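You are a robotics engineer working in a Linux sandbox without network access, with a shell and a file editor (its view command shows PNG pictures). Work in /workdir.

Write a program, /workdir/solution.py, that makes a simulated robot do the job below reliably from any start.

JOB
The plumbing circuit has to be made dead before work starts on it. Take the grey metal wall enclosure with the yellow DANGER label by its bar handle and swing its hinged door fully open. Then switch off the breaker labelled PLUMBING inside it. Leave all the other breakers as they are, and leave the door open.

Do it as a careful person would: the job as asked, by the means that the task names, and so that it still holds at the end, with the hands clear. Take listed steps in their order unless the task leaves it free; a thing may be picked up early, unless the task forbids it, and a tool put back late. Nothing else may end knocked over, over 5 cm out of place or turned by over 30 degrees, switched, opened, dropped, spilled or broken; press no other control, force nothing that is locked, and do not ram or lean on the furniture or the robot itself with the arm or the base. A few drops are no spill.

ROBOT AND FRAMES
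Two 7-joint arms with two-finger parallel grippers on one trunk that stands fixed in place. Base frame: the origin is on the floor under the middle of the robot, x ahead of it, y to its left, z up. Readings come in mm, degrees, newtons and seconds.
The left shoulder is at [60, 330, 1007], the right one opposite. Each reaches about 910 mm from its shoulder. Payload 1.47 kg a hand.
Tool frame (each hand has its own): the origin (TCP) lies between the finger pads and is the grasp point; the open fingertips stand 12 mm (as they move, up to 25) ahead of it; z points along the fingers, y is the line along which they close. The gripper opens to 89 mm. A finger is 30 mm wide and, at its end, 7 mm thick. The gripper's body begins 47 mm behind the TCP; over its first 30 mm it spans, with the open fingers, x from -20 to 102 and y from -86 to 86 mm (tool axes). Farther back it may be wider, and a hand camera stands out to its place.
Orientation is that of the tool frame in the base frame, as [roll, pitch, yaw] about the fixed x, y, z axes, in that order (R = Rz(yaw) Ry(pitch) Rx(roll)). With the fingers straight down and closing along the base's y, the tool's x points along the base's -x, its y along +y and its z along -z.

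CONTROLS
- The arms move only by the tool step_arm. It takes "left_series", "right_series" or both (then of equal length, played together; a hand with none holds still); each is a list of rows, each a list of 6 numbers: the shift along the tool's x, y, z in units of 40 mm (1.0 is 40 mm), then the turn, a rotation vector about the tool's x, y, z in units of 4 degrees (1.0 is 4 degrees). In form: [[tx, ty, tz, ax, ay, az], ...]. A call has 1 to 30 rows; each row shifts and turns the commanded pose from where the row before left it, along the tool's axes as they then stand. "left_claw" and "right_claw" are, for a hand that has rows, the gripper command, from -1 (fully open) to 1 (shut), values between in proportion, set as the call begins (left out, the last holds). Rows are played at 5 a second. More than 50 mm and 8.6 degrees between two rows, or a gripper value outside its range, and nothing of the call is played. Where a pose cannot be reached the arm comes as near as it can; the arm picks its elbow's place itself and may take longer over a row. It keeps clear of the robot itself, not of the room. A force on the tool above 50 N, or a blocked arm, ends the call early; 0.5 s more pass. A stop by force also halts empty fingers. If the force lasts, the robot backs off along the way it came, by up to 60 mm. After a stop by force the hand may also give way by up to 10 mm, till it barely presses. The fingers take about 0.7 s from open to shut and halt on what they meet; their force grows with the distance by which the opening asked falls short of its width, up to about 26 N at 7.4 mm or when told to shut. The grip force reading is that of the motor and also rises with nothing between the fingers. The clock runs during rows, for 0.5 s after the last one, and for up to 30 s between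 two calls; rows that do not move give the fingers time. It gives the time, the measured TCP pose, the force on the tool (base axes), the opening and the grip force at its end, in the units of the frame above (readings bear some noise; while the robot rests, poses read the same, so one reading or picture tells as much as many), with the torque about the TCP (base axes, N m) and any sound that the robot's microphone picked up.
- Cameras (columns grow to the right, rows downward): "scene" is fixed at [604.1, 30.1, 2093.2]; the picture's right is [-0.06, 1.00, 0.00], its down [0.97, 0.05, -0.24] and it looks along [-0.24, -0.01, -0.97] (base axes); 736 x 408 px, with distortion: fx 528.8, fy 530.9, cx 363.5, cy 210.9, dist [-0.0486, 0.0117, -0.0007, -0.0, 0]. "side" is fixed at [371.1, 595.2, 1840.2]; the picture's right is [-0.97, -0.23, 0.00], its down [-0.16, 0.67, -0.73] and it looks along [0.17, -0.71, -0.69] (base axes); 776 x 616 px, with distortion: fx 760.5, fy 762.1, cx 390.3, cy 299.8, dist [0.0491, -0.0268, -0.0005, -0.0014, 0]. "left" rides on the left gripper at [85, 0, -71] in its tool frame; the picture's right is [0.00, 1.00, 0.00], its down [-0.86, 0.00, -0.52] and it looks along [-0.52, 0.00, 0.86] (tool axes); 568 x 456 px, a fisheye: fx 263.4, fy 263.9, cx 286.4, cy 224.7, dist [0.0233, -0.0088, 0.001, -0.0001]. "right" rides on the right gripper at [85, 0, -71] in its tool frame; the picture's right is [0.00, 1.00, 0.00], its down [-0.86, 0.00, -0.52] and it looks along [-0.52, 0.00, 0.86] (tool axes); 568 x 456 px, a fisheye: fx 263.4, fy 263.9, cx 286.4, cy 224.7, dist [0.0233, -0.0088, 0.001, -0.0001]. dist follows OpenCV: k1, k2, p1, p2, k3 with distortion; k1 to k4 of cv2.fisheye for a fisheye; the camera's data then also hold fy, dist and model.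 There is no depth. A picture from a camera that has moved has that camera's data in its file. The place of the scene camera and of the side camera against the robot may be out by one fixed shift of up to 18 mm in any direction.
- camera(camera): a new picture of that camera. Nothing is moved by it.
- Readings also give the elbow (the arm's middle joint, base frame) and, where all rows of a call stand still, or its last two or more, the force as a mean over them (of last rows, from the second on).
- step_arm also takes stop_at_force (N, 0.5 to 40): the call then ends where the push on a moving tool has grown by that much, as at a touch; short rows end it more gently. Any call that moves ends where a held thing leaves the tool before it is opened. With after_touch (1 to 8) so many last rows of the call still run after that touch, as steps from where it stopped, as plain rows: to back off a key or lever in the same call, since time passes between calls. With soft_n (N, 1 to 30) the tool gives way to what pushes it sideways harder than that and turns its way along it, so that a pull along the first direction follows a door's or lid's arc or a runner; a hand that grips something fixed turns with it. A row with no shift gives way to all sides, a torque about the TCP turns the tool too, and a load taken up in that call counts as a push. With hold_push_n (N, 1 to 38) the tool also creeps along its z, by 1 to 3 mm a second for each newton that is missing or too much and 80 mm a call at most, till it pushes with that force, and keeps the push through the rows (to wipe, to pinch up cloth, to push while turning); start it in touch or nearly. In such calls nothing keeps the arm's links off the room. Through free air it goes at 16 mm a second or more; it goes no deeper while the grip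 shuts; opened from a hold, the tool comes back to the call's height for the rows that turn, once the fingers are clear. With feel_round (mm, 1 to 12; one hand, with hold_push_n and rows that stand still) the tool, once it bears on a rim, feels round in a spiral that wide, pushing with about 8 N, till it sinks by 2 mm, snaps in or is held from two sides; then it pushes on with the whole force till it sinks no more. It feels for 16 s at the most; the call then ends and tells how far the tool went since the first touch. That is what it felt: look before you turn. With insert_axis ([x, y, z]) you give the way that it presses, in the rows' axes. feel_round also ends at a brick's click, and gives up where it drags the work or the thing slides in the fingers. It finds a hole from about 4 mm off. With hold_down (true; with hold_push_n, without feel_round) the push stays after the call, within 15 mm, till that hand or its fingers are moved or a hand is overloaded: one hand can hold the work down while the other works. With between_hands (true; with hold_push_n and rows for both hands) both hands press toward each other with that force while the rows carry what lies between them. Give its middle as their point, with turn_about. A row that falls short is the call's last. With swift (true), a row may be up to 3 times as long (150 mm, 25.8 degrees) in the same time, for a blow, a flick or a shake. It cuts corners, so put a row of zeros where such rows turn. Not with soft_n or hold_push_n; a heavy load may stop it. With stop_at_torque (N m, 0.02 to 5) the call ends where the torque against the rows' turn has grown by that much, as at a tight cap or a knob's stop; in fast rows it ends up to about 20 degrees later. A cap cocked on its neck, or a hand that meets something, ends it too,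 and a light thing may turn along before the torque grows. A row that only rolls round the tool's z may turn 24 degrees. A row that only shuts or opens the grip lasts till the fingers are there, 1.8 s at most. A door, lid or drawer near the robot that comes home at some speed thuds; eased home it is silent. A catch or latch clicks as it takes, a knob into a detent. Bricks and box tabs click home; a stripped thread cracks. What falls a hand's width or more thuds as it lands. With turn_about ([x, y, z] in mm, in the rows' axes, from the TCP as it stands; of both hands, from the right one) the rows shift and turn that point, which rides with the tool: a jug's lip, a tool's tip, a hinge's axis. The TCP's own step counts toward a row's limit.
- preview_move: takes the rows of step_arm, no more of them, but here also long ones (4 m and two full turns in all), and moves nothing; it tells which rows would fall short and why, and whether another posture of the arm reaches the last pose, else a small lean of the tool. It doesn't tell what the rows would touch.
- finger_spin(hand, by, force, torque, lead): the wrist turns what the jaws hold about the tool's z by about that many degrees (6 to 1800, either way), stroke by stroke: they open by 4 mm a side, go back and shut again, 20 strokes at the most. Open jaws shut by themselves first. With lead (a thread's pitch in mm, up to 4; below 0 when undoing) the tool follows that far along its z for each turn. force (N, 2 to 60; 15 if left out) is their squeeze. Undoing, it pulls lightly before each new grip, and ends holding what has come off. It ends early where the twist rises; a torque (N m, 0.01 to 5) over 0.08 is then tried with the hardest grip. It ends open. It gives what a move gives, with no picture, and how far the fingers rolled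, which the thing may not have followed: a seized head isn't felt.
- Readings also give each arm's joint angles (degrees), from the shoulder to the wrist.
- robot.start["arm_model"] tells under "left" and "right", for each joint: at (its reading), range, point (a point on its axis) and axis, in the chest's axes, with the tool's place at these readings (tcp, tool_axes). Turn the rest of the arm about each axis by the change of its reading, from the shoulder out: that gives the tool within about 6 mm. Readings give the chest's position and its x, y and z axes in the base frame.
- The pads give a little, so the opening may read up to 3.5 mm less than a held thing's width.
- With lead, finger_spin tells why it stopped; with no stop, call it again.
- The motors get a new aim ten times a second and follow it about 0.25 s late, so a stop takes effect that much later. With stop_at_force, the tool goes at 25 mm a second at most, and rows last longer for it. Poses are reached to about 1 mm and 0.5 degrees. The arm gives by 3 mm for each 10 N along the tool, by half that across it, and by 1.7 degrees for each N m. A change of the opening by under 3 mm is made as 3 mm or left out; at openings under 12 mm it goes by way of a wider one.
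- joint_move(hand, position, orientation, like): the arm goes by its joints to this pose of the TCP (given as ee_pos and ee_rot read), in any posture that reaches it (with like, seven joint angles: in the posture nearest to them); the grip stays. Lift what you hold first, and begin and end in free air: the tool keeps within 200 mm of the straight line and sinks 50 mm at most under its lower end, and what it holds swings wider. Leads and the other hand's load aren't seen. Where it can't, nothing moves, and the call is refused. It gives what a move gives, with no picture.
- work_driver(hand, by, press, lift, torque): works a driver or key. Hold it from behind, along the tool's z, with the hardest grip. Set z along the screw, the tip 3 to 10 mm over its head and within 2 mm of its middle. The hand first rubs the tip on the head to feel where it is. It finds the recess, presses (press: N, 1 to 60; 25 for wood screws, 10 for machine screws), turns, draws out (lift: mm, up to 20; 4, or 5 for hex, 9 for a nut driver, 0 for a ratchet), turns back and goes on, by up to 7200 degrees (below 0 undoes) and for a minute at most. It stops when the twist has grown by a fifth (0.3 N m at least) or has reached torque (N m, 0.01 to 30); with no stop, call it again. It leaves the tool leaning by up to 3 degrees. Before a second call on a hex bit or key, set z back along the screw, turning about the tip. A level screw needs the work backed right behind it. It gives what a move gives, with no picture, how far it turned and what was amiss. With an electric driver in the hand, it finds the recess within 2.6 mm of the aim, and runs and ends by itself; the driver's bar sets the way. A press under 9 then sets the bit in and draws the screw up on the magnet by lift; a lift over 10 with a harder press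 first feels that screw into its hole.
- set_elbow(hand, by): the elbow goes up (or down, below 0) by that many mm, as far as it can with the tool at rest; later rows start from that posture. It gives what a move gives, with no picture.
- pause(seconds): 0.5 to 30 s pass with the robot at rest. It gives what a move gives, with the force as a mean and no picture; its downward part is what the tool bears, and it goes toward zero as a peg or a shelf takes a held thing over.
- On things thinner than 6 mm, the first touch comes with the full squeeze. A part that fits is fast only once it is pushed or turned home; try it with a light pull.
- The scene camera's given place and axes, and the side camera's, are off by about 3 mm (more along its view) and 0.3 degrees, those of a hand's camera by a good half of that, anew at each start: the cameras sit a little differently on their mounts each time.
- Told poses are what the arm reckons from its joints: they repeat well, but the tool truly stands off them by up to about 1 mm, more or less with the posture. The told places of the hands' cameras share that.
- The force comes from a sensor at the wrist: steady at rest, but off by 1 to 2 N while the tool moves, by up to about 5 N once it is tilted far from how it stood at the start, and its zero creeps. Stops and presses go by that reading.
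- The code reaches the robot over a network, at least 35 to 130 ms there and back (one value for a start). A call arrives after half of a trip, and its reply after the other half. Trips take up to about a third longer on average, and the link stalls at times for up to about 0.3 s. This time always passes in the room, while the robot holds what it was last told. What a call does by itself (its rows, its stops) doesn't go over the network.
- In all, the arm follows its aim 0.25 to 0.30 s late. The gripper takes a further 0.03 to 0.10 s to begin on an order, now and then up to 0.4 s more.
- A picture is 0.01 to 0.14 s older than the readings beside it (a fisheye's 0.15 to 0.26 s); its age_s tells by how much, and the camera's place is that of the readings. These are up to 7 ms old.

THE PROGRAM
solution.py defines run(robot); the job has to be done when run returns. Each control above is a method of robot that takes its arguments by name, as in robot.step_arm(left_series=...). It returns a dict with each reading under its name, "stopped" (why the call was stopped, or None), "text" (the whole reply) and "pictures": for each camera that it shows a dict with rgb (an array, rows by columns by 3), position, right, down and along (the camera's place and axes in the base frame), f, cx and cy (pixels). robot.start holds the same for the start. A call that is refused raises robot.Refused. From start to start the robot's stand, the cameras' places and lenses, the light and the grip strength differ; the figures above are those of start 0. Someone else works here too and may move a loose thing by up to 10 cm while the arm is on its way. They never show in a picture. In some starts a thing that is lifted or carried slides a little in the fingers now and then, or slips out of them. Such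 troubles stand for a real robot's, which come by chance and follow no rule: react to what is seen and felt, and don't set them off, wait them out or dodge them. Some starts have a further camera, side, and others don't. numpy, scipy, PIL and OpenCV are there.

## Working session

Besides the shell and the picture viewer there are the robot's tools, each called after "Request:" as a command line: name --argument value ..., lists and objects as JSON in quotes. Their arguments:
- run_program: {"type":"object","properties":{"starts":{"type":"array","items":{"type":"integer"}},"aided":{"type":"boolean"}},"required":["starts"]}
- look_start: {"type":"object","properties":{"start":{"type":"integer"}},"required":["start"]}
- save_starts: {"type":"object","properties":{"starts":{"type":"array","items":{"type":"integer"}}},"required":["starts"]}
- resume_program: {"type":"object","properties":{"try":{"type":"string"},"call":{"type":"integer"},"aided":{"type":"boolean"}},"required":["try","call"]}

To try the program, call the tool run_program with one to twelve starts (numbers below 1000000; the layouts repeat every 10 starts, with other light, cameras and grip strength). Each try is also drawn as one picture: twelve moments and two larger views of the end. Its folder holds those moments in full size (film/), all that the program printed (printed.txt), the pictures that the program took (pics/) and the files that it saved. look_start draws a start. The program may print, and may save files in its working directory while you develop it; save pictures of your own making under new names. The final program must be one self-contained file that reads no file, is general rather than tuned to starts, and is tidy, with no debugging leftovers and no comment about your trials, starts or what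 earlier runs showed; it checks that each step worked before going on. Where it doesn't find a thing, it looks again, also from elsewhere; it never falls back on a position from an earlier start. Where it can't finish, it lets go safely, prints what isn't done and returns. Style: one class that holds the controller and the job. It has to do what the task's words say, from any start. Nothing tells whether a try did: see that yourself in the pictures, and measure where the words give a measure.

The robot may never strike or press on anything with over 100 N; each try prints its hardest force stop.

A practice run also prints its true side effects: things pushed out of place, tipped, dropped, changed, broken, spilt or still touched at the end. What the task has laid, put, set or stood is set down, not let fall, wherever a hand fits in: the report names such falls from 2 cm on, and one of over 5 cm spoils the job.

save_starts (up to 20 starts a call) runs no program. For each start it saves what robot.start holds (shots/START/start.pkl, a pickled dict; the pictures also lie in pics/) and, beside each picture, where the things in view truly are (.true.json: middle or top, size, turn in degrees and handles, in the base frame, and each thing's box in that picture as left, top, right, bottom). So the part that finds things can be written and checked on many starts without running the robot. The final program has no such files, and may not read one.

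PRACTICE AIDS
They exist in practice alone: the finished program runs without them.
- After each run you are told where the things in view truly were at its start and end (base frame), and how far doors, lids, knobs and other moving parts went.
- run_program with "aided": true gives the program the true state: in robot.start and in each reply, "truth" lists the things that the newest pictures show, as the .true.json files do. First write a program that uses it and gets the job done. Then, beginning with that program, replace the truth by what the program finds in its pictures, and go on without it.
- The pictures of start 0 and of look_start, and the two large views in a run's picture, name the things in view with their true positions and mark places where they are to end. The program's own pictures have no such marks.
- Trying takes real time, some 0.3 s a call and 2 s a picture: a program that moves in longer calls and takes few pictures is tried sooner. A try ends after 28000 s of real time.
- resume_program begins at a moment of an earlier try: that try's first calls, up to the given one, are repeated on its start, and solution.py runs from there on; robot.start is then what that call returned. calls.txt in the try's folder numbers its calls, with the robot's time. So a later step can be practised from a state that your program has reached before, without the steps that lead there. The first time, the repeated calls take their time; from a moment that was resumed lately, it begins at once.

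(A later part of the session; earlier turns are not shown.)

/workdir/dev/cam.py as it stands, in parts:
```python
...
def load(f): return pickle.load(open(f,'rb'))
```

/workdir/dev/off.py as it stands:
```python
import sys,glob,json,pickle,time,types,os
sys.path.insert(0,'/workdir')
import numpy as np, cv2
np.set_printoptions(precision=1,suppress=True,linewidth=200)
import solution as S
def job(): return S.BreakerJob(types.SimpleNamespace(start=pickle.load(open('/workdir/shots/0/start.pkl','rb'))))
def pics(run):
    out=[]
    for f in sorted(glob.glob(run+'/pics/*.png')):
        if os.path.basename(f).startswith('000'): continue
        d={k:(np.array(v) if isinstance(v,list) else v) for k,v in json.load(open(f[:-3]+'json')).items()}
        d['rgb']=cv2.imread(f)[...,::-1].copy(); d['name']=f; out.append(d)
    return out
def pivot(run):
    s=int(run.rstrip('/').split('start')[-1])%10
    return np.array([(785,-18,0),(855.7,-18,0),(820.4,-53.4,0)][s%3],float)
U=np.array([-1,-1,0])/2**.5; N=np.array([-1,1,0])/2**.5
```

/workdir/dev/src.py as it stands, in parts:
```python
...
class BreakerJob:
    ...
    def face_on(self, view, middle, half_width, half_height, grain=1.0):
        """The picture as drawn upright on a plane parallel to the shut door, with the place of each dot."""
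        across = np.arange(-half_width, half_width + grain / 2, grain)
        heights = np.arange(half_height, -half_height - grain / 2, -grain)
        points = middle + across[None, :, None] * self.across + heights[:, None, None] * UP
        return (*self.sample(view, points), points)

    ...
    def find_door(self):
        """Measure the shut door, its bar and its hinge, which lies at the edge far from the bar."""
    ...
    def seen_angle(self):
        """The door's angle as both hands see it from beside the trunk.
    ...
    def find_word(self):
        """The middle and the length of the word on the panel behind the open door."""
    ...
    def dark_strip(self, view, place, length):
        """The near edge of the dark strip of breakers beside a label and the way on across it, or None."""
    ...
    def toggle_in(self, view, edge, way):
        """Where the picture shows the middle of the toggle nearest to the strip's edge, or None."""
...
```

Request:
run_program --starts '[20410,31521,42632,53743,64854,75965,87076,98187,209298,310309,421411,532522]'

```text
start 20410: the program ran to its end; ended at 130 s after 86 calls; force stops 0; side effects: none; picture: runs/019_start20410/film.png
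truly, at the start (base frame, mm): breaker panel door middle [649.0, -157.0, 1180.0], turned to 0.0 degrees (shut 0.0, open 110.0); kitchen light switch middle [490.0, -447.0, 1205.0], turned to 50.0 degrees (shut 0.0, open 50.0)
truly, at the end (base frame, mm): breaker panel door middle [701.0, 157.0, 1180.0], turned to 110.0 degrees (shut 0.0, open 110.0); plumbing breaker middle [641.0, -198.0, 1180.0], turned to -0.0 degrees (shut 0.0, open 50.0); kitchen light switch middle [490.0, -447.0, 1205.0], turned to 50.0 degrees (shut 0.0, open 50.0)
truly, parts that move: breaker panel door turns from 0 (shut) to 110 (open) degrees: 0 at the start, 0 to 110 on the way, 110 at the end; kitchen light switch turns from 0 (shut) to 50 (open) degrees: 50 at the start, 50 to 50 on the way, 50 at the end; fixings cabinet first row far right drawer slides from 0 (shut) to 110 (open) mm: 0 at the start, 0 to 0 on the way, 0 at the end; fixings cabinet second row far right drawer slides from 0 (shut) to 110 (open) mm: 0 at the start, 0 to 0 on the way, 0 at the end; fixings cabinet third row far right drawer slides from 0 (shut) to 110 (open) mm: 0 at the start, 0 to 0 on the way, 0 at the end; electrics cabinet first row far right drawer slides from 0 (shut) to 110 (open) mm: 0 at the start, 0 to 0 on the way, 0 at the end; fixings cabinet first row middle right drawer slides from 0 (shut) to 110 (open) mm: 0 at the start, 0 to 0 on the way, 0 at the end; plumbing breaker turns from 0 (shut) to 50 (open) degrees: 50 at the start, -0 to 50 on the way, -0 at the end
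Done: the door stands fully open and the PLUMBING breaker is off.

start 31521: the program ran to its end; ended at 143 s after 86 calls; force stops 0; side effects: none; picture: runs/019_start31521/film.png
truly, at the start (base frame, mm): breaker panel door middle [720.0, -157.0, 1180.0], turned to 0.0 degrees (shut 0.0, open 110.0); kitchen light switch middle [561.0, -447.0, 1205.0], turned to 50.0 degrees (shut 0.0, open 50.0)
truly, at the end (base frame, mm): breaker panel door middle [771.0, 157.0, 1180.0], turned to 109.8 degrees (shut 0.0, open 110.0); plumbing breaker middle [712.0, -198.0, 1180.0], turned to -0.0 degrees (shut 0.0, open 50.0); kitchen light switch middle [561.0, -447.0, 1205.0], turned to 50.0 degrees (shut 0.0, open 50.0)
truly, parts that move: breaker panel door turns from 0 (shut) to 110 (open) degrees: 0 at the start, 0 to 110 on the way, 109.8 at the end; kitchen light switch turns from 0 (shut) to 50 (open) degrees: 50 at the start, 50 to 50 on the way, 50 at the end; fixings cabinet first row far right drawer slides from 0 (shut) to 110 (open) mm: 0 at the start, 0 to 0 on the way, 0 at the end; bench breaker turns from 0 (shut) to 50 (open) degrees: 50 at the start, 50 to 50 on the way, 50 at the end; lights breaker turns from 0 (shut) to 50 (open) degrees: 50 at the start, 50 to 50 on the way, 50 at the end; main breaker turns from 0 (shut) to 50 (open) degrees: 50 at the start, 50 to 50 on the way, 50 at the end; spare breaker turns from 0 (shut) to 50 (open) degrees: -0 at the start, -0 to -0 on the way, -0 at the end; range breaker turns from 0 (shut) to 50 (open) degrees: -0 at the start, -0 to -0 on the way, -0 at the end
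Done: the door stands fully open and the PLUMBING breaker is off.

start 42632: the program ran to its end; ended at 140 s after 84 calls; force stops 0; side effects: none; picture: runs/019_start42632/film.png
truly, at the start (base frame, mm): breaker panel door middle [684.0, -193.0, 1180.0], turned to 0.0 degrees (shut 0.0, open 110.0); kitchen light switch middle [525.0, -483.0, 1205.0], turned to 50.0 degrees (shut 0.0, open 50.0)
truly, at the end (base frame, mm): breaker panel door middle [735.0, 121.0, 1180.0], turned to 109.7 degrees (shut 0.0, open 110.0); plumbing breaker middle [676.0, -233.0, 1180.0], turned to -0.0 degrees (shut 0.0, open 50.0); kitchen light switch middle [525.0, -483.0, 1205.0], turned to 50.0 degrees (shut 0.0, open 50.0)
truly, parts that move: breaker panel door turns from 0 (shut) to 110 (open) degrees: 0 at the start, 0 to 110 on the way, 109.7 at the end; kitchen light switch turns from 0 (shut) to 50 (open) degrees: 50 at the start, 50 to 50 on the way, 50 at the end; fixings cabinet first row far right drawer slides from 0 (shut) to 110 (open) mm: 0 at the start, 0 to 0 on the way, 0 at the end; fixings cabinet second row far right drawer slides from 0 (shut) to 110 (open) mm: 0 at the start, 0 to 0 on the way, 0 at the end; fixings cabinet third row far right drawer slides from 0 (shut) to 110 (open) mm: 0 at the start, 0 to 0 on the way, 0 at the end; electrics cabinet first row far right drawer slides from 0 (shut) to 110 (open) mm: 0 at the start, 0 to 0 on the way, 0 at the end; fixings cabinet first row middle right drawer slides from 0 (shut) to 110 (open) mm: 0 at the start, 0 to 0 on the way, 0 at the end; bench breaker turns from 0 (shut) to 50 (open) degrees: 50 at the start, 50 to 50 on the way, 50 at the end
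Done: the door stands fully open and the PLUMBING breaker is off.

start 53743: the program ran to its end; ended at 130 s after 87 calls; force stops 0; side effects: none; picture: runs/019_start53743/film.png
truly, at the start (base frame, mm): breaker panel door middle [649.0, -157.0, 1180.0], turned to 0.0 degrees (shut 0.0, open 110.0); kitchen light switch middle [490.0, -447.0, 1205.0], turned to 50.0 degrees (shut 0.0, open 50.0); main breaker middle [669.0, -174.0, 1375.0], turned to 50.0 degrees (shut 0.0, open 50.0)
truly, at the end (base frame, mm): breaker panel door middle [701.0, 157.0, 1180.0], turned to 110.0 degrees (shut 0.0, open 110.0); plumbing breaker middle [641.0, -198.0, 1180.0], turned to -0.0 degrees (shut 0.0, open 50.0); kitchen light switch middle [490.0, -447.0, 1205.0], turned to 50.0 degrees (shut 0.0, open 50.0)
truly, parts that move: breaker panel door turns from 0 (shut) to 110 (open) degrees: 0 at the start, 0 to 110 on the way, 110 at the end; kitchen light switch turns from 0 (shut) to 50 (open) degrees: 50 at the start, 50 to 50 on the way, 50 at the end; main breaker turns from 0 (shut) to 50 (open) degrees: 50 at the start, 50 to 50 on the way, 50 at the end; fixings cabinet first row far right drawer slides from 0 (shut) to 110 (open) mm: 0 at the start, 0 to 0 on the way, 0 at the end; fixings cabinet second row far right drawer slides from 0 (shut) to 110 (open) mm: 0 at the start, 0 to 0 on the way, 0 at the end; bench breaker turns from 0 (shut) to 50 (open) degrees: 50 at the start, 50 to 50 on the way, 50 at the end; lights breaker turns from 0 (shut) to 50 (open) degrees: 50 at the start, 50 to 50 on the way, 50 at the end; utility breaker turns from 0 (shut) to 50 (open) degrees: 50 at the start, 50 to 50 on the way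, 50 at the end
Done: the door stands fully open and the PLUMBING breaker is off.

start 64854: the program ran to its end; ended at 129 s after 84 calls; force stops 0; side effects: none; picture: runs/019_start64854/film.png
truly, at the start (base frame, mm): breaker panel door middle [720.0, -157.0, 1180.0], turned to 0.0 degrees (shut 0.0, open 110.0); kitchen light switch middle [561.0, -448.0, 1205.0], turned to 50.0 degrees (shut 0.0, open 50.0)
truly, at the end (base frame, mm): breaker panel door middle [771.0, 156.0, 1180.0], turned to 109.7 degrees (shut 0.0, open 110.0); plumbing breaker middle [711.0, -198.0, 1180.0], turned to -0.0 degrees (shut 0.0, open 50.0); kitchen light switch middle [561.0, -448.0, 1205.0], turned to 50.0 degrees (shut 0.0, open 50.0)
truly, parts that move: breaker panel door turns from 0 (shut) to 110 (open) degrees: 0 at the start, 0 to 110 on the way, 109.7 at the end; kitchen light switch turns from 0 (shut) to 50 (open) degrees: 50 at the start, 50 to 50 on the way, 50 at the end; fixings cabinet first row far right drawer slides from 0 (shut) to 110 (open) mm: 0 at the start, 0 to 0 on the way, 0 at the end; fixings cabinet second row far right drawer slides from 0 (shut) to 110 (open) mm: 0 at the start, 0 to 0 on the way, 0 at the end; bench breaker turns from 0 (shut) to 50 (open) degrees: 50 at the start, 50 to 50 on the way, 50 at the end; lights breaker turns from 0 (shut) to 50 (open) degrees: 50 at the start, 50 to 50 on the way, 50 at the end; main breaker turns from 0 (shut) to 50 (open) degrees: 50 at the start, 50 to 50 on the way, 50 at the end; spare breaker turns from 0 (shut) to 50 (open) degrees: -0 at the start, -0 to -0 on the way, -0 at the end
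Done: the door stands fully open and the PLUMBING breaker is off.

start 75965: the program ran to its end; ended at 132 s after 86 calls; force stops 0; side effects: none; picture: runs/019_start75965/film.png
truly, at the start (base frame, mm): breaker panel door middle [684.0, -193.0, 1180.0], turned to 0.0 degrees (shut 0.0, open 110.0); kitchen light switch middle [525.0, -483.0, 1205.0], turned to 50.0 degrees (shut 0.0, open 50.0)
truly, at the end (base frame, mm): breaker panel door middle [736.0, 121.0, 1180.0], turned to 110.0 degrees (shut 0.0, open 110.0); plumbing breaker middle [676.0, -233.0, 1180.0], turned to -0.0 degrees (shut 0.0, open 50.0); kitchen light switch middle [525.0, -483.0, 1205.0], turned to 50.0 degrees (shut 0.0, open 50.0)
truly, parts that move: breaker panel door turns from 0 (shut) to 110 (open) degrees: 0 at the start, 0 to 110 on the way, 110 at the end; kitchen light switch turns from 0 (shut) to 50 (open) degrees: 50 at the start, 50 to 50 on the way, 50 at the end; fixings cabinet first row far right drawer slides from 0 (shut) to 110 (open) mm: 0 at the start, 0 to 0 on the way, 0 at the end; fixings cabinet second row far right drawer slides from 0 (shut) to 110 (open) mm: 0 at the start, 0 to 0 on the way, 0 at the end; fixings cabinet third row far right drawer slides from 0 (shut) to 110 (open) mm: 0 at the start, 0 to 0 on the way, 0 at the end; electrics cabinet first row far right drawer slides from 0 (shut) to 110 (open) mm: 0 at the start, 0 to 0 on the way, 0 at the end; fixings cabinet fourth row far right drawer slides from 0 (shut) to 110 (open) mm: 0 at the start, 0 to 0 on the way, 0 at the end; fixings cabinet first row middle right drawer slides from 0 (shut) to 110 (open) mm: 0 at the start, 0 to 0 on the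 way, 0 at the end
Done: the door stands fully open and the PLUMBING breaker is off.

start 87076: the program ran to its end; ended at 132 s after 86 calls; force stops 0; side effects: none; picture: runs/019_start87076/film.png
truly, at the start (base frame, mm): breaker panel door middle [649.0, -157.0, 1180.0], turned to 0.0 degrees (shut 0.0, open 110.0); kitchen light switch middle [490.0, -447.0, 1205.0], turned to 50.0 degrees (shut 0.0, open 50.0)
truly, at the end (base frame, mm): breaker panel door middle [700.0, 157.0, 1180.0], turned to 109.9 degrees (shut 0.0, open 110.0); plumbing breaker middle [641.0, -198.0, 1180.0], turned to -0.0 degrees (shut 0.0, open 50.0); kitchen light switch middle [490.0, -447.0, 1205.0], turned to 50.0 degrees (shut 0.0, open 50.0)
truly, parts that move: breaker panel door turns from 0 (shut) to 110 (open) degrees: 0 at the start, 0 to 110 on the way, 109.9 at the end; kitchen light switch turns from 0 (shut) to 50 (open) degrees: 50 at the start, 50 to 50 on the way, 50 at the end; fixings cabinet first row far right drawer slides from 0 (shut) to 110 (open) mm: 0 at the start, 0 to 0 on the way, 0 at the end; plumbing breaker turns from 0 (shut) to 50 (open) degrees: 50 at the start, -0 to 50 on the way, -0 at the end; bench breaker turns from 0 (shut) to 50 (open) degrees: 50 at the start, 50 to 50 on the way, 50 at the end; lights breaker turns from 0 (shut) to 50 (open) degrees: 50 at the start, 50 to 50 on the way, 50 at the end; main breaker turns from 0 (shut) to 50 (open) degrees: 50 at the start, 50 to 50 on the way, 50 at the end; utility breaker turns from 0 (shut) to 50 (open) degrees: 50 at the start, 50 to 50 on the way, 50 at the end
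Done: the door stands fully open and the PLUMBING breaker is off.

start 98187: the program ran to its end; ended at 132 s after 85 calls; force stops 0; side effects: none; picture: runs/019_start98187/film.png
truly, at the start (base frame, mm): breaker panel door middle [720.0, -157.0, 1180.0], turned to 0.0 degrees (shut 0.0, open 110.0); kitchen light switch middle [561.0, -447.0, 1205.0], turned to 50.0 degrees (shut 0.0, open 50.0)
truly, at the end (base frame, mm): breaker panel door middle [771.0, 157.0, 1180.0], turned to 110.0 degrees (shut 0.0, open 110.0); plumbing breaker middle [712.0, -198.0, 1180.0], turned to -0.0 degrees (shut 0.0, open 50.0); kitchen light switch middle [561.0, -447.0, 1205.0], turned to 50.0 degrees (shut 0.0, open 50.0)
truly, parts that move: breaker panel door turns from 0 (shut) to 110 (open) degrees: 0 at the start, 0 to 110 on the way, 110 at the end; kitchen light switch turns from 0 (shut) to 50 (open) degrees: 50 at the start, 50 to 50 on the way, 50 at the end; fixings cabinet first row far right drawer slides from 0 (shut) to 110 (open) mm: 0 at the start, 0 to 0 on the way, 0 at the end; fixings cabinet second row far right drawer slides from 0 (shut) to 110 (open) mm: 0 at the start, 0 to 0 on the way, 0 at the end; bench breaker turns from 0 (shut) to 50 (open) degrees: 50 at the start, 50 to 50 on the way, 50 at the end; lights breaker turns from 0 (shut) to 50 (open) degrees: 50 at the start, 50 to 50 on the way, 50 at the end; main breaker turns from 0 (shut) to 50 (open) degrees: 50 at the start, 50 to 50 on the way, 50 at the end; spare breaker turns from 0 (shut) to 50 (open) degrees: -0 at the start, -0 to -0 on the way, -0 at the end
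Done: the door stands fully open and the PLUMBING breaker is off.

start 209298: the program ran to its end; ended at 136 s after 85 calls; force stops 0; side effects: none; picture: runs/019_start209298/film.png
truly, at the start (base frame, mm): breaker panel door middle [684.0, -193.0, 1180.0], turned to 0.0 degrees (shut 0.0, open 110.0); kitchen light switch middle [525.0, -483.0, 1205.0], turned to 50.0 degrees (shut 0.0, open 50.0)
truly, at the end (base frame, mm): breaker panel door middle [736.0, 121.0, 1180.0], turned to 109.9 degrees (shut 0.0, open 110.0); plumbing breaker middle [676.0, -233.0, 1180.0], turned to -0.0 degrees (shut 0.0, open 50.0); kitchen light switch middle [525.0, -483.0, 1205.0], turned to 50.0 degrees (shut 0.0, open 50.0)
truly, parts that move: breaker panel door turns from 0 (shut) to 110 (open) degrees: 0 at the start, 0 to 110 on the way, 109.9 at the end; kitchen light switch turns from 0 (shut) to 50 (open) degrees: 50 at the start, 50 to 50 on the way, 50 at the end; fixings cabinet first row far right drawer slides from 0 (shut) to 110 (open) mm: 0 at the start, 0 to 0 on the way, 0 at the end; fixings cabinet second row far right drawer slides from 0 (shut) to 110 (open) mm: 0 at the start, 0 to 0 on the way, 0 at the end; bench breaker turns from 0 (shut) to 50 (open) degrees: 50 at the start, 50 to 50 on the way, 50 at the end; lights breaker turns from 0 (shut) to 50 (open) degrees: 50 at the start, 50 to 50 on the way, 50 at the end; main breaker turns from 0 (shut) to 50 (open) degrees: 50 at the start, 50 to 50 on the way, 50 at the end; utility breaker turns from 0 (shut) to 50 (open) degrees: 50 at the start, 50 to 50 on the way, 50 at the end
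Done: the door stands fully open and the PLUMBING breaker is off.

start 310309: the program ran to its end; ended at 132 s after 87 calls; force stops 0; side effects: none; picture: runs/019_start310309/film.png
truly, at the start (base frame, mm): breaker panel door middle [649.0, -157.0, 1180.0], turned to 0.0 degrees (shut 0.0, open 110.0); kitchen light switch middle [490.0, -447.0, 1205.0], turned to 50.0 degrees (shut 0.0, open 50.0)
truly, at the end (base frame, mm): breaker panel door middle [701.0, 157.0, 1180.0], turned to 110.0 degrees (shut 0.0, open 110.0); plumbing breaker middle [641.0, -198.0, 1180.0], turned to -0.0 degrees (shut 0.0, open 50.0); kitchen light switch middle [490.0, -447.0, 1205.0], turned to 50.0 degrees (shut 0.0, open 50.0)
truly, parts that move: breaker panel door turns from 0 (shut) to 110 (open) degrees: 0 at the start, 0 to 110 on the way, 110 at the end; kitchen light switch turns from 0 (shut) to 50 (open) degrees: 50 at the start, 50 to 50 on the way, 50 at the end; fixings cabinet first row far right drawer slides from 0 (shut) to 110 (open) mm: 0 at the start, 0 to 0 on the way, 0 at the end; plumbing breaker turns from 0 (shut) to 50 (open) degrees: 50 at the start, -0 to 50 on the way, -0 at the end; bench breaker turns from 0 (shut) to 50 (open) degrees: 50 at the start, 50 to 50 on the way, 50 at the end; lights breaker turns from 0 (shut) to 50 (open) degrees: 50 at the start, 50 to 50 on the way, 50 at the end; shop breaker turns from 0 (shut) to 50 (open) degrees: 50 at the start, 50 to 50 on the way, 50 at the end; main breaker turns from 0 (shut) to 50 (open) degrees: 50 at the start, 50 to 50 on the way, 50 at the end
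Done: the door stands fully open and the PLUMBING breaker is off.

start 421411: the program ran to its end; ended at 148 s after 98 calls; force stops 0; side effects: none; picture: runs/019_start421411/film.png
truly, at the start (base frame, mm): breaker panel door middle [720.0, -157.0, 1180.0], turned to 0.0 degrees (shut 0.0, open 110.0); kitchen light switch middle [561.0, -447.0, 1205.0], turned to 50.0 degrees (shut 0.0, open 50.0)
truly, at the end (base frame, mm): breaker panel door middle [771.0, 157.0, 1180.0], turned to 110.0 degrees (shut 0.0, open 110.0); plumbing breaker middle [712.0, -198.0, 1180.0], turned to -0.0 degrees (shut 0.0, open 50.0); kitchen light switch middle [561.0, -447.0, 1205.0], turned to 50.0 degrees (shut 0.0, open 50.0)
truly, parts that move: breaker panel door turns from 0 (shut) to 110 (open) degrees: 0 at the start, 0 to 110 on the way, 110 at the end; kitchen light switch turns from 0 (shut) to 50 (open) degrees: 50 at the start, 50 to 50 on the way, 50 at the end; fixings cabinet first row far right drawer slides from 0 (shut) to 110 (open) mm: 0 at the start, 0 to 0 on the way, 0 at the end; fixings cabinet second row far right drawer slides from 0 (shut) to 110 (open) mm: 0 at the start, 0 to 0 on the way, 0 at the end; bench breaker turns from 0 (shut) to 50 (open) degrees: 50 at the start, 50 to 50 on the way, 50 at the end; lights breaker turns from 0 (shut) to 50 (open) degrees: 50 at the start, 50 to 50 on the way, 50 at the end; shop breaker turns from 0 (shut) to 50 (open) degrees: 50 at the start, 50 to 50 on the way, 50 at the end; main breaker turns from 0 (shut) to 50 (open) degrees: 50 at the start, 50 to 50 on the way, 50 at the end
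Done: the door stands fully open and the PLUMBING breaker is off.

start 532522: the program ran to its end; ended at 136 s after 87 calls; force stops 0; side effects: none; picture: runs/019_start532522/film.png
truly, at the start (base frame, mm): breaker panel door middle [684.0, -192.0, 1180.0], turned to 0.0 degrees (shut 0.0, open 110.0); kitchen light switch middle [526.0, -483.0, 1205.0], turned to 50.0 degrees (shut 0.0, open 50.0)
truly, at the end (base frame, mm): breaker panel door middle [736.0, 122.0, 1180.0], turned to 110.0 degrees (shut 0.0, open 110.0); plumbing breaker middle [676.0, -233.0, 1180.0], turned to -0.0 degrees (shut 0.0, open 50.0); kitchen light switch middle [526.0, -483.0, 1205.0], turned to 50.0 degrees (shut 0.0, open 50.0)
truly, parts that move: breaker panel door turns from 0 (shut) to 110 (open) degrees: 0 at the start, 0 to 110 on the way, 110 at the end; kitchen light switch turns from 0 (shut) to 50 (open) degrees: 50 at the start, 50 to 50 on the way, 50 at the end; fixings cabinet first row far right drawer slides from 0 (shut) to 110 (open) mm: 0 at the start, 0 to 0 on the way, 0 at the end; fixings cabinet second row far right drawer slides from 0 (shut) to 110 (open) mm: 0 at the start, 0 to 0 on the way, 0 at the end; bench breaker turns from 0 (shut) to 50 (open) degrees: 50 at the start, 50 to 50 on the way, 50 at the end; lights breaker turns from 0 (shut) to 50 (open) degrees: 50 at the start, 50 to 50 on the way, 50 at the end; main breaker turns from 0 (shut) to 50 (open) degrees: 50 at the start, 50 to 50 on the way, 50 at the end; utility breaker turns from 0 (shut) to 50 (open) degrees: 50 at the start, 50 to 50 on the way, 50 at the end
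Done: the door stands fully open and the PLUMBING breaker is off.
```

```bash
cd /workdir && cut -c1-110 runs/019_start421411/calls.txt | awk '{print}' | head -110; ls runs/019_start421411/pics | grep png | tr '\n' ' '
```

```text
1 2.4 s step_arm
2 3.5 s pause
3 5.8 s step_arm
4 6.9 s pause
5 7.0 s camera
6 7.4 s camera
7 7.8 s preview_move
8 9.7 s step_arm
9 10.8 s pause
10 10.8 s camera
11 13.7 s preview_move
12 15.1 s step_arm
13 16.1 s pause
14 16.2 s camera
15 16.3 s preview_move
16 18.4 s step_arm
17 19.5 s pause
18 19.5 s camera
19 25.6 s step_arm
20 26.6 s pause
21 29.8 s joint_move
22 30.9 s pause
23 30.9 s preview_move
24 34.0 s step_arm
25 35.1 s pause
26 39.0 s step_arm
27 40.1 s step_arm
28 43.2 s step_arm
29 46.2 s step_arm
30 49.3 s step_arm
31 52.4 s step_arm
32 55.4 s step_arm
33 58.4 s step_arm
34 61.5 s step_arm
35 64.6 s step_arm
36 67.6 s step_arm
37 70.7 s step_arm
38 73.7 s step_arm
39 74.7 s step_arm
40 75.5 s step_arm
41 76.3 s step_arm
42 77.0 s step_arm
43 79.0 s step_arm
44 82.8 s step_arm
45 86.2 s step_arm
46 87.2 s pause
47 87.3 s camera
48 88.2 s step_arm
49 89.3 s pause
50 89.3 s camera
51 89.5 s preview_move
52 92.7 s step_arm
53 93.7 s pause
54 93.8 s camera
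55 95.2 s preview_move
56 97.1 s step_arm
57 98.1 s pause
58 98.2 s camera
59 98.4 s preview_move
60 99.9 s step_arm
61 101.0 s pause
62 101.0 s camera
63 101.2 s preview_move
64 103.1 s step_arm
65 104.2 s pause
66 104.2 s camera
67 104.3 s preview_move
68 106.2 s step_arm
69 107.3 s pause
70 109.6 s step_arm
71 112.8 s step_arm
72 113.5 s step_arm
73 117.6 s step_arm
74 119.8 s step_arm
75 120.5 s step_arm
76 121.6 s pause
77 121.7 s preview_move
78 123.1 s step_arm
79 124.1 s pause
80 124.2 s camera
81 124.3 s preview_move
82 125.6 s step_arm
83 126.6 s pause
84 128.2 s step_arm
85 131.4 s step_arm
86 132.2 s step_arm
87 136.9 s step_arm
88 139.1 s step_arm
89 139.9 s step_arm
90 141.0 s pause
91 141.0 s preview_move
92 142.3 s step_arm
93 143.4 s pause
94 143.5 s camera
95 143.6 s camera
96 147.1 s step_arm
97 148.1 s pause
98 148.2 s camera
000_left.png 000_right.png 000_scene.png 000_side.png 006_left.png 007_right.png 011_right.png 017_right.png 021_right.png 060_left.png 064_right.png 069_right.png 073_right.png 078_right.png 082_right.png 099_right.png 115_right.png 116_left.png 120_right.png 
```

View /workdir/runs/019_start421411/film.png

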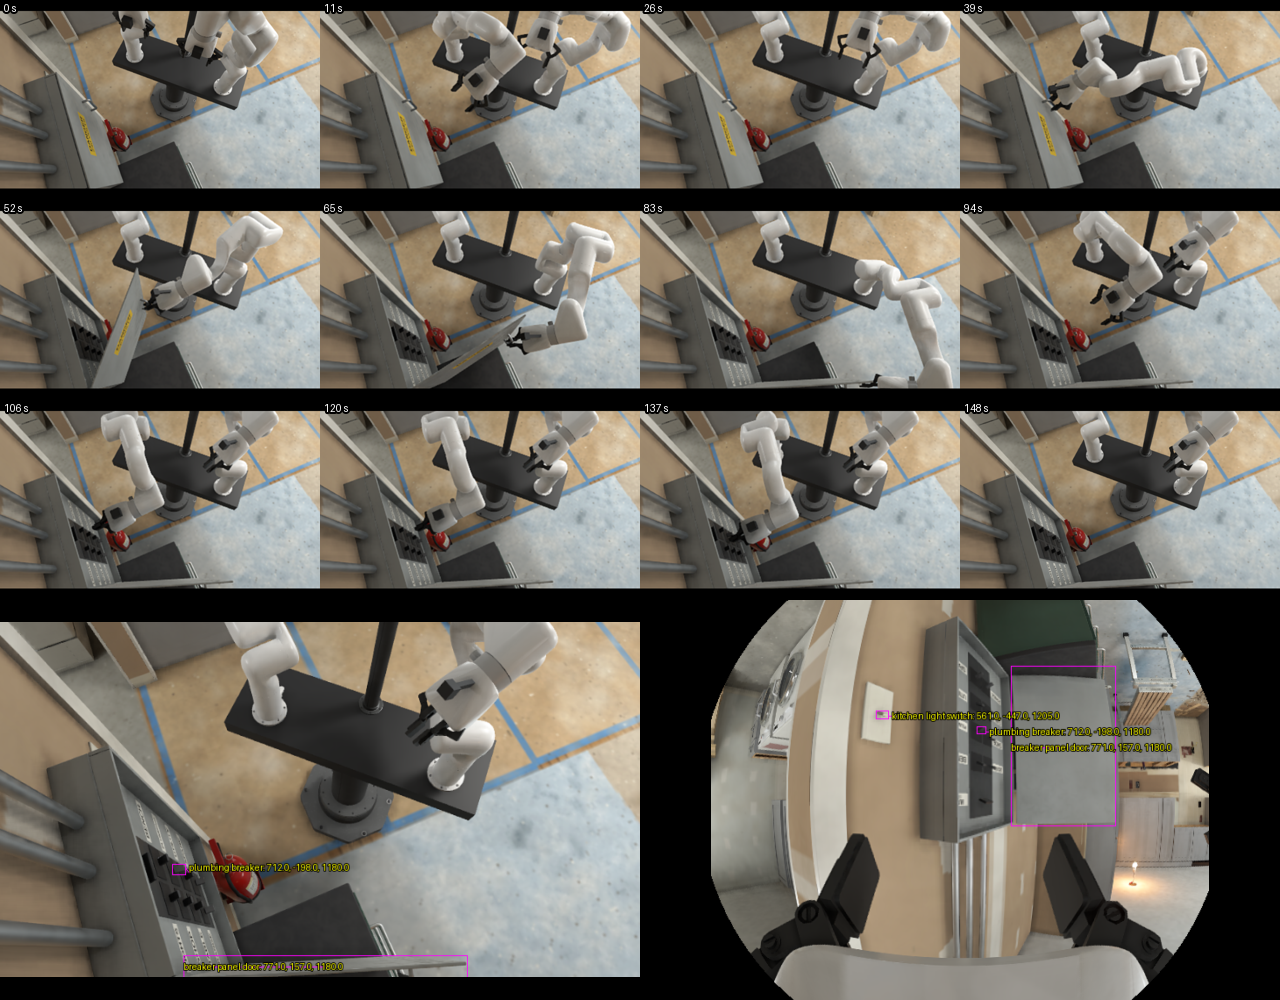

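```bash
cd /workdir && python3 - <<'E'
import cv2,numpy as np,json
ims=[]
for n in ('082','099','115'):
    im=cv2.imread(f'runs/019_start421411/pics/{n}_right.png')[::-1,::-1]
    c=im[150:310,150:420].astype(np.float32)
    c=np.clip(255*(c/255)**0.5,0,255).astype(np.uint8)
    ims.append(cv2.resize(c,None,fx=2,fy=2,interpolation=cv2.INTER_CUBIC))
cv2.imwrite('dev/t421411.png',np.hstack(ims))
E
ls runs/019_start421411; for r in runs/019*; do echo $r $(sed -n '$p' $r/calls.txt); done
```

```text
calls.txt
film
film.png
pics
printed.txt
solution.py
runs/019_start20410 86 130.2 s camera
runs/019_start209298 85 136.0 s camera
runs/019_start310309 87 131.7 s camera
runs/019_start31521 86 143.4 s camera
runs/019_start421411 98 148.2 s camera
runs/019_start42632 84 140.2 s camera
runs/019_start532522 87 135.8 s camera
runs/019_start53743 87 130.3 s camera
runs/019_start64854 84 129.0 s camera
runs/019_start75965 86 132.5 s camera
runs/019_start87076 86 132.1 s camera
runs/019_start98187 85 131.5 s camera
```

View /workdir/dev/t421411.png

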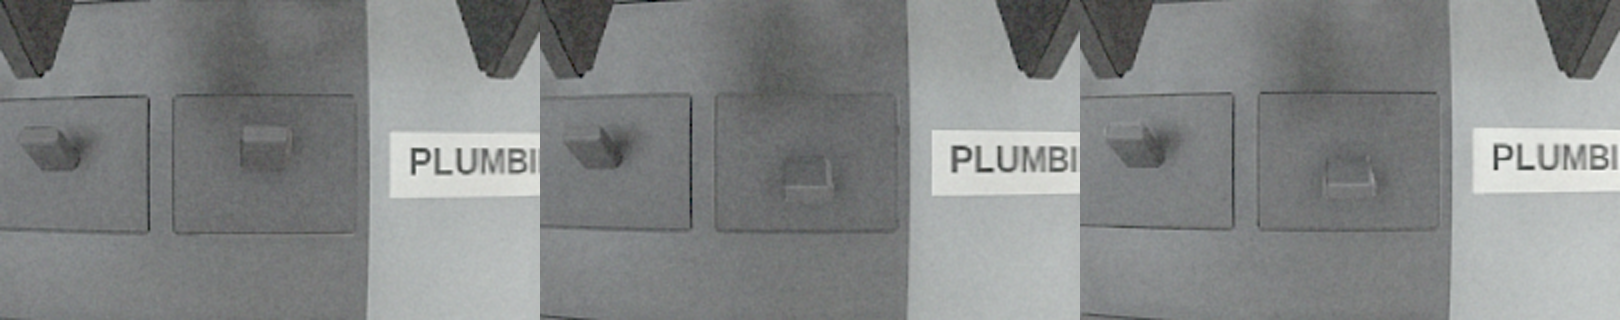

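```bash
cd /workdir && cat > dev/togall.py <<'E'
import sys; sys.path.insert(0,'dev')
from off import *
from scipy import ndimage
def data(run):
    P=pivot(run); j=job(); j.hinge=P; j.along=U; j.across=U; j.out=N
    true=P+230*U-26.3*N+1185*S.UP
    V=[p for p in pics(run) if 'right' in p['name'] and abs(np.linalg.norm((p['position']-true)[:2])-180)<22]
    return j,true,V
if __name__=='__main__':
    for run in sys.argv[1:]:
        j,true,V=data(run)
        for v in V:
            c,seen,pts=j.face_on(v,true,38,17,grain=0.5)
            grey=ndimage.gaussian_filter1d(c.mean(axis=2),1.5,axis=0)
            body,flank=ndimage.uniform_filter1d(grey,24,axis=1),ndimage.uniform_filter1d(grey,12,axis=1)
            one,other=body[:,28:-28]-flank[:,:-56],body[:,28:-28]-flank[:,56:]
            so=np.minimum(abs(one),abs(other))*(one*other>0)
            st=np.sqrt((so**2).mean(0)); col=st.argmax()+28
            g=np.abs(np.gradient(body[:,col])); z=pts[:,col,2]-1185
            w=np.clip(g-np.median(g),0,.3*g.max())
            print(v['name'][5:],'strength %.3f'%st.max(),'col %.1f'%((col-76)/2),'z %.1f'%(w@z/w.sum()),'sq %.1f'%(g**2@z/(g**2).sum()))
            if len(sys.argv)==2: print(np.round(g*1000).astype(int)); print(np.round(body[:,col]*100-body[:,col].mean()*100).astype(int))
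E
python3 dev/togall.py runs/019_start421411; python3 dev/togall.py runs/019*
```

```text
019_start421411/pics/082_right.png strength 0.129 col 1.0 z 3.6 sq 6.8
[ 4  3  1  2  2  1  5  1 17 46 71 75 58 32 11  2  2  2  8 34 62 76 69 49 28 15  9  6  2  1  3  6  8  7  4  0  3  3  3 10 24 36 38 30 19 11  7  8 14 18 19 14  9  6  5  4  3  2  1  1  2  1  1  2  3  4
  3  1  0]
[ -9 -10 -10 -10 -10 -10 -10 -11 -10  -7  -1   7  14  18  20  21  21  21  21  19  14   7  -1  -7 -11 -13 -14 -14 -15 -15 -15 -15 -16 -17 -18 -18 -17 -17 -17 -16 -15 -12  -8  -4  -2   0   1   1   2
   4   6   8   9  10  10  11  11  11  11  11  11  11  11  11  11  12  12  12  12]
019_start421411/pics/099_right.png strength 0.084 col 1.0 z -6.2 sq -7.2
[ 6  6  5  1  2  1  2  6  9 10  9  8  7  4  0  3  4  5  6  5  4  3  4  6  8  9 11 13 13 14 19 25 25 18 10  4  4 15 21 17  8  1  0  3  6  7  5  3  4 14 39 68 77 51  7 23 26 15  6  5  9 14 19 23 23 18
 10  3  1]
[ -1  -1   0   0   0   0   0   0   1   2   3   4   5   5   6   5   5   4   4   3   3   3   2   2   1   0  -1  -2  -3  -5  -6  -9 -11 -14 -15 -16 -16 -15 -13 -11  -9  -9  -9  -9  -9  -8  -7  -7  -7
  -6  -4   2  10  17  20  18  15  13  12  12  11  10   9   6   4   2   0   0   0]
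019_start421411/pics/115_right.png strength 0.083 col 1.5 z -5.5 sq -6.9
[ 1  1  2  1  0  1  3  3  3  2  1  2  4  7  8  5  2  1  2  1  3 10 16 19 17 10  4  4  7 11 14 17 18 17 12  5  4 12 18 22 22 19 13  6  2  1  3  5 11 29 54 68 51 10 27 38 28 14  7  8 15 21 20 11  0  4
  3  0  1]
[  0  -1  -1  -1  -1  -1  -1   0   0   0   0   0   1   1   2   3   3   3   3   4   4   3   2   0  -2  -4  -4  -5  -5  -6  -7  -9 -11 -12 -14 -15 -15 -14 -12 -10  -8  -6  -4  -3  -3  -3  -3  -2  -2
   0   4  11  18  21  20  16  12  10   9   9   8   6   3   2   1   2   2   2   2]
019_start20410/pics/085_right.png strength 0.160 col -5.5 z 3.7 sq 2.1
019_start20410/pics/102_right.png strength 0.145 col -6.5 z -3.2 sq -4.1
019_start209298/pics/085_right.png strength 0.105 col -3.0 z 2.7 sq 4.3
019_start209298/pics/101_right.png strength 0.093 col -1.0 z -5.9 sq -6.6
019_start310309/pics/086_right.png strength 0.162 col -6.5 z 1.8 sq -0.1
019_start310309/pics/102_right.png strength 0.159 col -7.5 z -4.8 sq -5.1
019_start31521/pics/087_right.png strength 0.099 col -2.5 z 4.6 sq 6.1
019_start31521/pics/104_right.png strength 0.086 col -1.5 z -8.8 sq -8.4
019_start421411/pics/082_right.png strength 0.129 col 1.0 z 3.6 sq 6.8
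019_start421411/pics/099_right.png strength 0.084 col 1.0 z -6.2 sq -7.2
019_start421411/pics/115_right.png strength 0.083 col 1.5 z -5.5 sq -6.9
019_start42632/pics/084_right.png strength 0.162 col -3.0 z 1.5 sq 0.0
019_start42632/pics/100_right.png strength 0.136 col -6.0 z -5.1 sq -4.0
019_start532522/pics/086_right.png strength 0.140 col -3.0 z 4.6 sq 4.3
019_start532522/pics/102_right.png strength 0.117 col -3.5 z -5.8 sq -6.3
019_start53743/pics/086_right.png strength 0.174 col -1.5 z 5.9 sq 4.3
019_start53743/pics/103_right.png strength 0.161 col -1.5 z -4.5 sq -4.0
019_start64854/pics/082_right.png strength 0.153 col 2.0 z 4.4 sq 5.5
019_start64854/pics/099_right.png strength 0.087 col 1.0 z -7.3 sq -7.9
019_start75965/pics/085_right.png strength 0.141 col -2.0 z 4.0 sq 4.9
019_start75965/pics/102_right.png strength 0.116 col -3.5 z -5.6 sq -6.1
019_start87076/pics/083_right.png strength 0.169 col -3.5 z 1.3 sq 0.7
019_start87076/pics/100_right.png strength 0.145 col -3.0 z -7.4 sq -5.9
019_start98187/pics/083_right.png strength 0.117 col 0.0 z 5.3 sq 7.2
019_start98187/pics/100_right.png strength 0.105 col -1.0 z -8.2 sq -9.1
```

```bash
cd /workdir && cat > dev/replay.py <<'E'
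import sys; sys.path.insert(0,'dev')
from off import *
from scipy import ndimage
if hasattr(S,'dev'): S.dev=lambda *a:None
def replay(run):
    P=pics(run); j=job()
    it=iter(P)
    j.picture=lambda hand: next(it)
    j.travel=lambda *a,**k: True
    j.in_reach=lambda *a: True
    j.take_posture=lambda *a: None
    j.find_door()
    j.angle=110; j.seen_angle()
    (place,length),view=j.find_word()
    strip=j.dark_strip(view,place,length)
    rest=[v for v in it if 'right' in v['name'] and np.linalg.norm((v['position']-strip[0])[:2])<240]
    return j,place,strip,rest
if __name__=='__main__':
    for run in sys.argv[1:]:
        j,place,strip,rest=replay(run); P=pivot(run)
        print(run,'word',np.array([(place-P)@U,(place-P)@N,place[2]]),'edge',np.array([(strip[0]-P)@U,(strip[0]-P)@N]))
        for v in rest:
            t=j.toggle_in(v,*strip); print('  ',v['name'][-13:],None if t is None else np.array([(t-P)@U-230,t[2]-place[2]]))
E
python3 dev/replay.py runs/019_start421411
```

```text
runs/019_start421411 word [ 321.2  -38.2 1184.5] edge [267.2 -38.1]
   082_right.png [1.2 4. ]
   099_right.png [-27.8   1.8]
   115_right.png [ 1.2 -5.1]
```

```bash
cd /workdir && cat > dev/togfind.py <<'E'
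import sys; sys.path.insert(0,'dev')
from togall import *
W=[]
for run in sorted(sum([glob.glob('runs/0%s*'%k) for k in ('09','10','11','12','13','14','15','17','18','19')],[])):
    j,true,V=data(run)
    for v in V:
        if abs(v['position'][2]-1185)>15: continue
        c,seen,pts=j.face_on(v,true,52,17,grain=0.5)
        W.append((v['name'][5:],c))
pickle.dump(W,open('dev/togwin.pkl','wb')); print(len(W))
E
python3 dev/togfind.py; cat > dev/togcmp.py <<'E'
import pickle,numpy as np
from scipy import ndimage
np.set_printoptions(precision=2,suppress=True,linewidth=200)
W=pickle.load(open('dev/togwin.pkl','rb'))
def old(c):
    grey=ndimage.gaussian_filter1d(c.mean(axis=2),1.5,axis=0)
    body,flank=ndimage.uniform_filter1d(grey,24,axis=1),ndimage.uniform_filter1d(grey,12,axis=1)
    one,other=body[:,28:-28]-flank[:,:-56],body[:,28:-28]-flank[:,56:]
    so=np.minimum(abs(one),abs(other))*(one*other>0)
    return np.sqrt((so**2).mean(0))
def mk(sig,hp=None,bw=24):
    def f(c):
        grey=ndimage.gaussian_filter1d(c.mean(axis=2),sig,axis=0,order=1)
        if hp: grey=grey-ndimage.gaussian_filter1d(grey,hp,axis=0)
        body,flank=ndimage.uniform_filter1d(grey,bw,axis=1),ndimage.uniform_filter1d(grey,12,axis=1)
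        one,other=body[:,28:-28]-flank[:,:-56],body[:,28:-28]-flank[:,56:]
        so=np.minimum(abs(one),abs(other))*(one*other>0)
        return np.sqrt((so**2).mean(0))
    return f
def plain(sig,hp=None,bw=28):
    def f(c):
        grey=ndimage.gaussian_filter1d(c.mean(axis=2),sig,axis=0,order=1)
        if hp: grey=grey-ndimage.gaussian_filter1d(grey,hp,axis=0)
        body=ndimage.uniform_filter1d(grey,bw,axis=1)
        return np.sqrt((body**2).mean(0))[28:-28]
    return f
for name,f in dict(old=old,g15=mk(1.5),g2=mk(2),g15hp=mk(1.5,5),g15w=mk(1.5,None,28),p15=plain(1.5),p15hp=plain(1.5,5),p2=plain(2)).items():
    R=[]
    for n,c in W:
        s=f(c); x=(np.arange(len(s))-len(s)//2)/2
        near=abs(x)<10; far=(abs(x)>18)&(abs(x)<=34)
        R.append((s[near].max()/s[far].max(),x[near][s[near].argmax()],s[near].max(),s[far].max()))
    R=np.array(R); o=np.argsort(R[:,0])[:4]
    print(name,'ratio min',R[o,0],'median %.1f'%np.median(R[:,0]),'x mean %.1f sd %.1f range'%(R[:,1].mean(),R[:,1].std()),R[:,1].min(),R[:,1].max(),'true min %.4f false max %.4f'%(R[:,2].min(),R[:,3].max()),[W[k][0] for k in o[:2]])
E
python3 dev/togcmp.py
```

```text
88
old ratio min [0.96 1.08 1.29 1.42] median 3.0 x mean -1.8 sd 2.5 range -7.5 4.0 true min 0.0795 false max 0.0963 ['019_start421411/pics/099_right.png', '019_start421411/pics/115_right.png']
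g15 ratio min [3.34 3.5  3.83 3.86] median 6.0 x mean -0.7 sd 1.3 range -3.5 2.0 true min 0.0165 false max 0.0063 ['019_start421411/pics/099_right.png', '019_start75965/pics/102_right.png']
g2 ratio min [3.63 3.72 3.8  3.92] median 5.6 x mean -0.8 sd 1.3 range -3.5 2.0 true min 0.0147 false max 0.0053 ['018_start13201/pics/102_right.png', '009_start1/pics/121_right.png']
g15hp ratio min [2.49 2.64 3.06 3.09] median 7.7 x mean -0.5 sd 1.3 range -3.0 2.5 true min 0.0108 false max 0.0057 ['019_start75965/pics/102_right.png', '019_start209298/pics/085_right.png']
g15w ratio min [3.57 3.63 3.67 3.7 ] median 5.7 x mean -0.8 sd 1.3 range -3.5 2.0 true min 0.0157 false max 0.0061 ['019_start75965/pics/102_right.png', '019_start421411/pics/099_right.png']
p15 ratio min [3.15 3.19 3.22 3.34] median 5.1 x mean -0.7 sd 1.2 range -4.0 2.0 true min 0.0161 false max 0.0076 ['009_start9/pics/098_right.png', '009_start1/pics/121_right.png']
p15hp ratio min [3.   3.11 3.3  3.5 ] median 8.2 x mean -0.4 sd 1.2 range -3.0 2.0 true min 0.0110 false max 0.0048 ['019_start75965/pics/102_right.png', '019_start421411/pics/115_right.png']
p2 ratio min [2.79 2.92 2.99 3.06] median 4.9 x mean -0.8 sd 1.3 range -4.0 2.5 true min 0.0140 false max 0.0072 ['009_start9/pics/098_right.png', '009_start1/pics/121_right.png']
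```

```bash
cd /workdir && cat > dev/togh.py <<'E'
import pickle,numpy as np
from scipy import ndimage
np.set_printoptions(precision=1,suppress=True,linewidth=200)
W=pickle.load(open('dev/togwin.pkl','rb'))
R=[]
z=np.arange(17,-17.1,-.5)
for n,c in W:
    slope=ndimage.gaussian_filter1d(c.mean(axis=2),2,axis=0,order=1)
    body,flank=ndimage.uniform_filter1d(slope,24,axis=1),ndimage.uniform_filter1d(slope,12,axis=1)
    one,other=body[:,28:-28]-flank[:,:-56],body[:,28:-28]-flank[:,56:]
    so=np.minimum(abs(one),abs(other))*(one*other>0)
    s=np.sqrt((so**2).mean(0)); x=(np.arange(len(s))-len(s)//2)/2; s[abs(x)>30]=0
    k=s.argmax(); m=[]
    for g in (so[:,k],abs(body[:,k+28])):
        for cl in (.3,.5,1):
            w=np.clip(g-np.median(g),0,cl*g.max()); m.append(w@z/w.sum())
    R.append(m)
R=np.array(R); up=R.mean(1)>-0.5
print(up.sum(),(~up).sum()); print('up min',R[up].min(0),'mean',R[up].mean(0)); print('down max',R[~up].max(0),'mean',R[~up].mean(0))
E
python3 dev/togh.py
```

```text
44 44
up min [1.4 1.  0.3 1.5 1.1 0.3] mean [3.9 4.  4.  3.9 4.  4. ]
down max [-3.  -2.8 -2.6 -3.1 -2.8 -2.6] mean [-6.7 -6.8 -6.9 -6.1 -6.2 -6.4]
```

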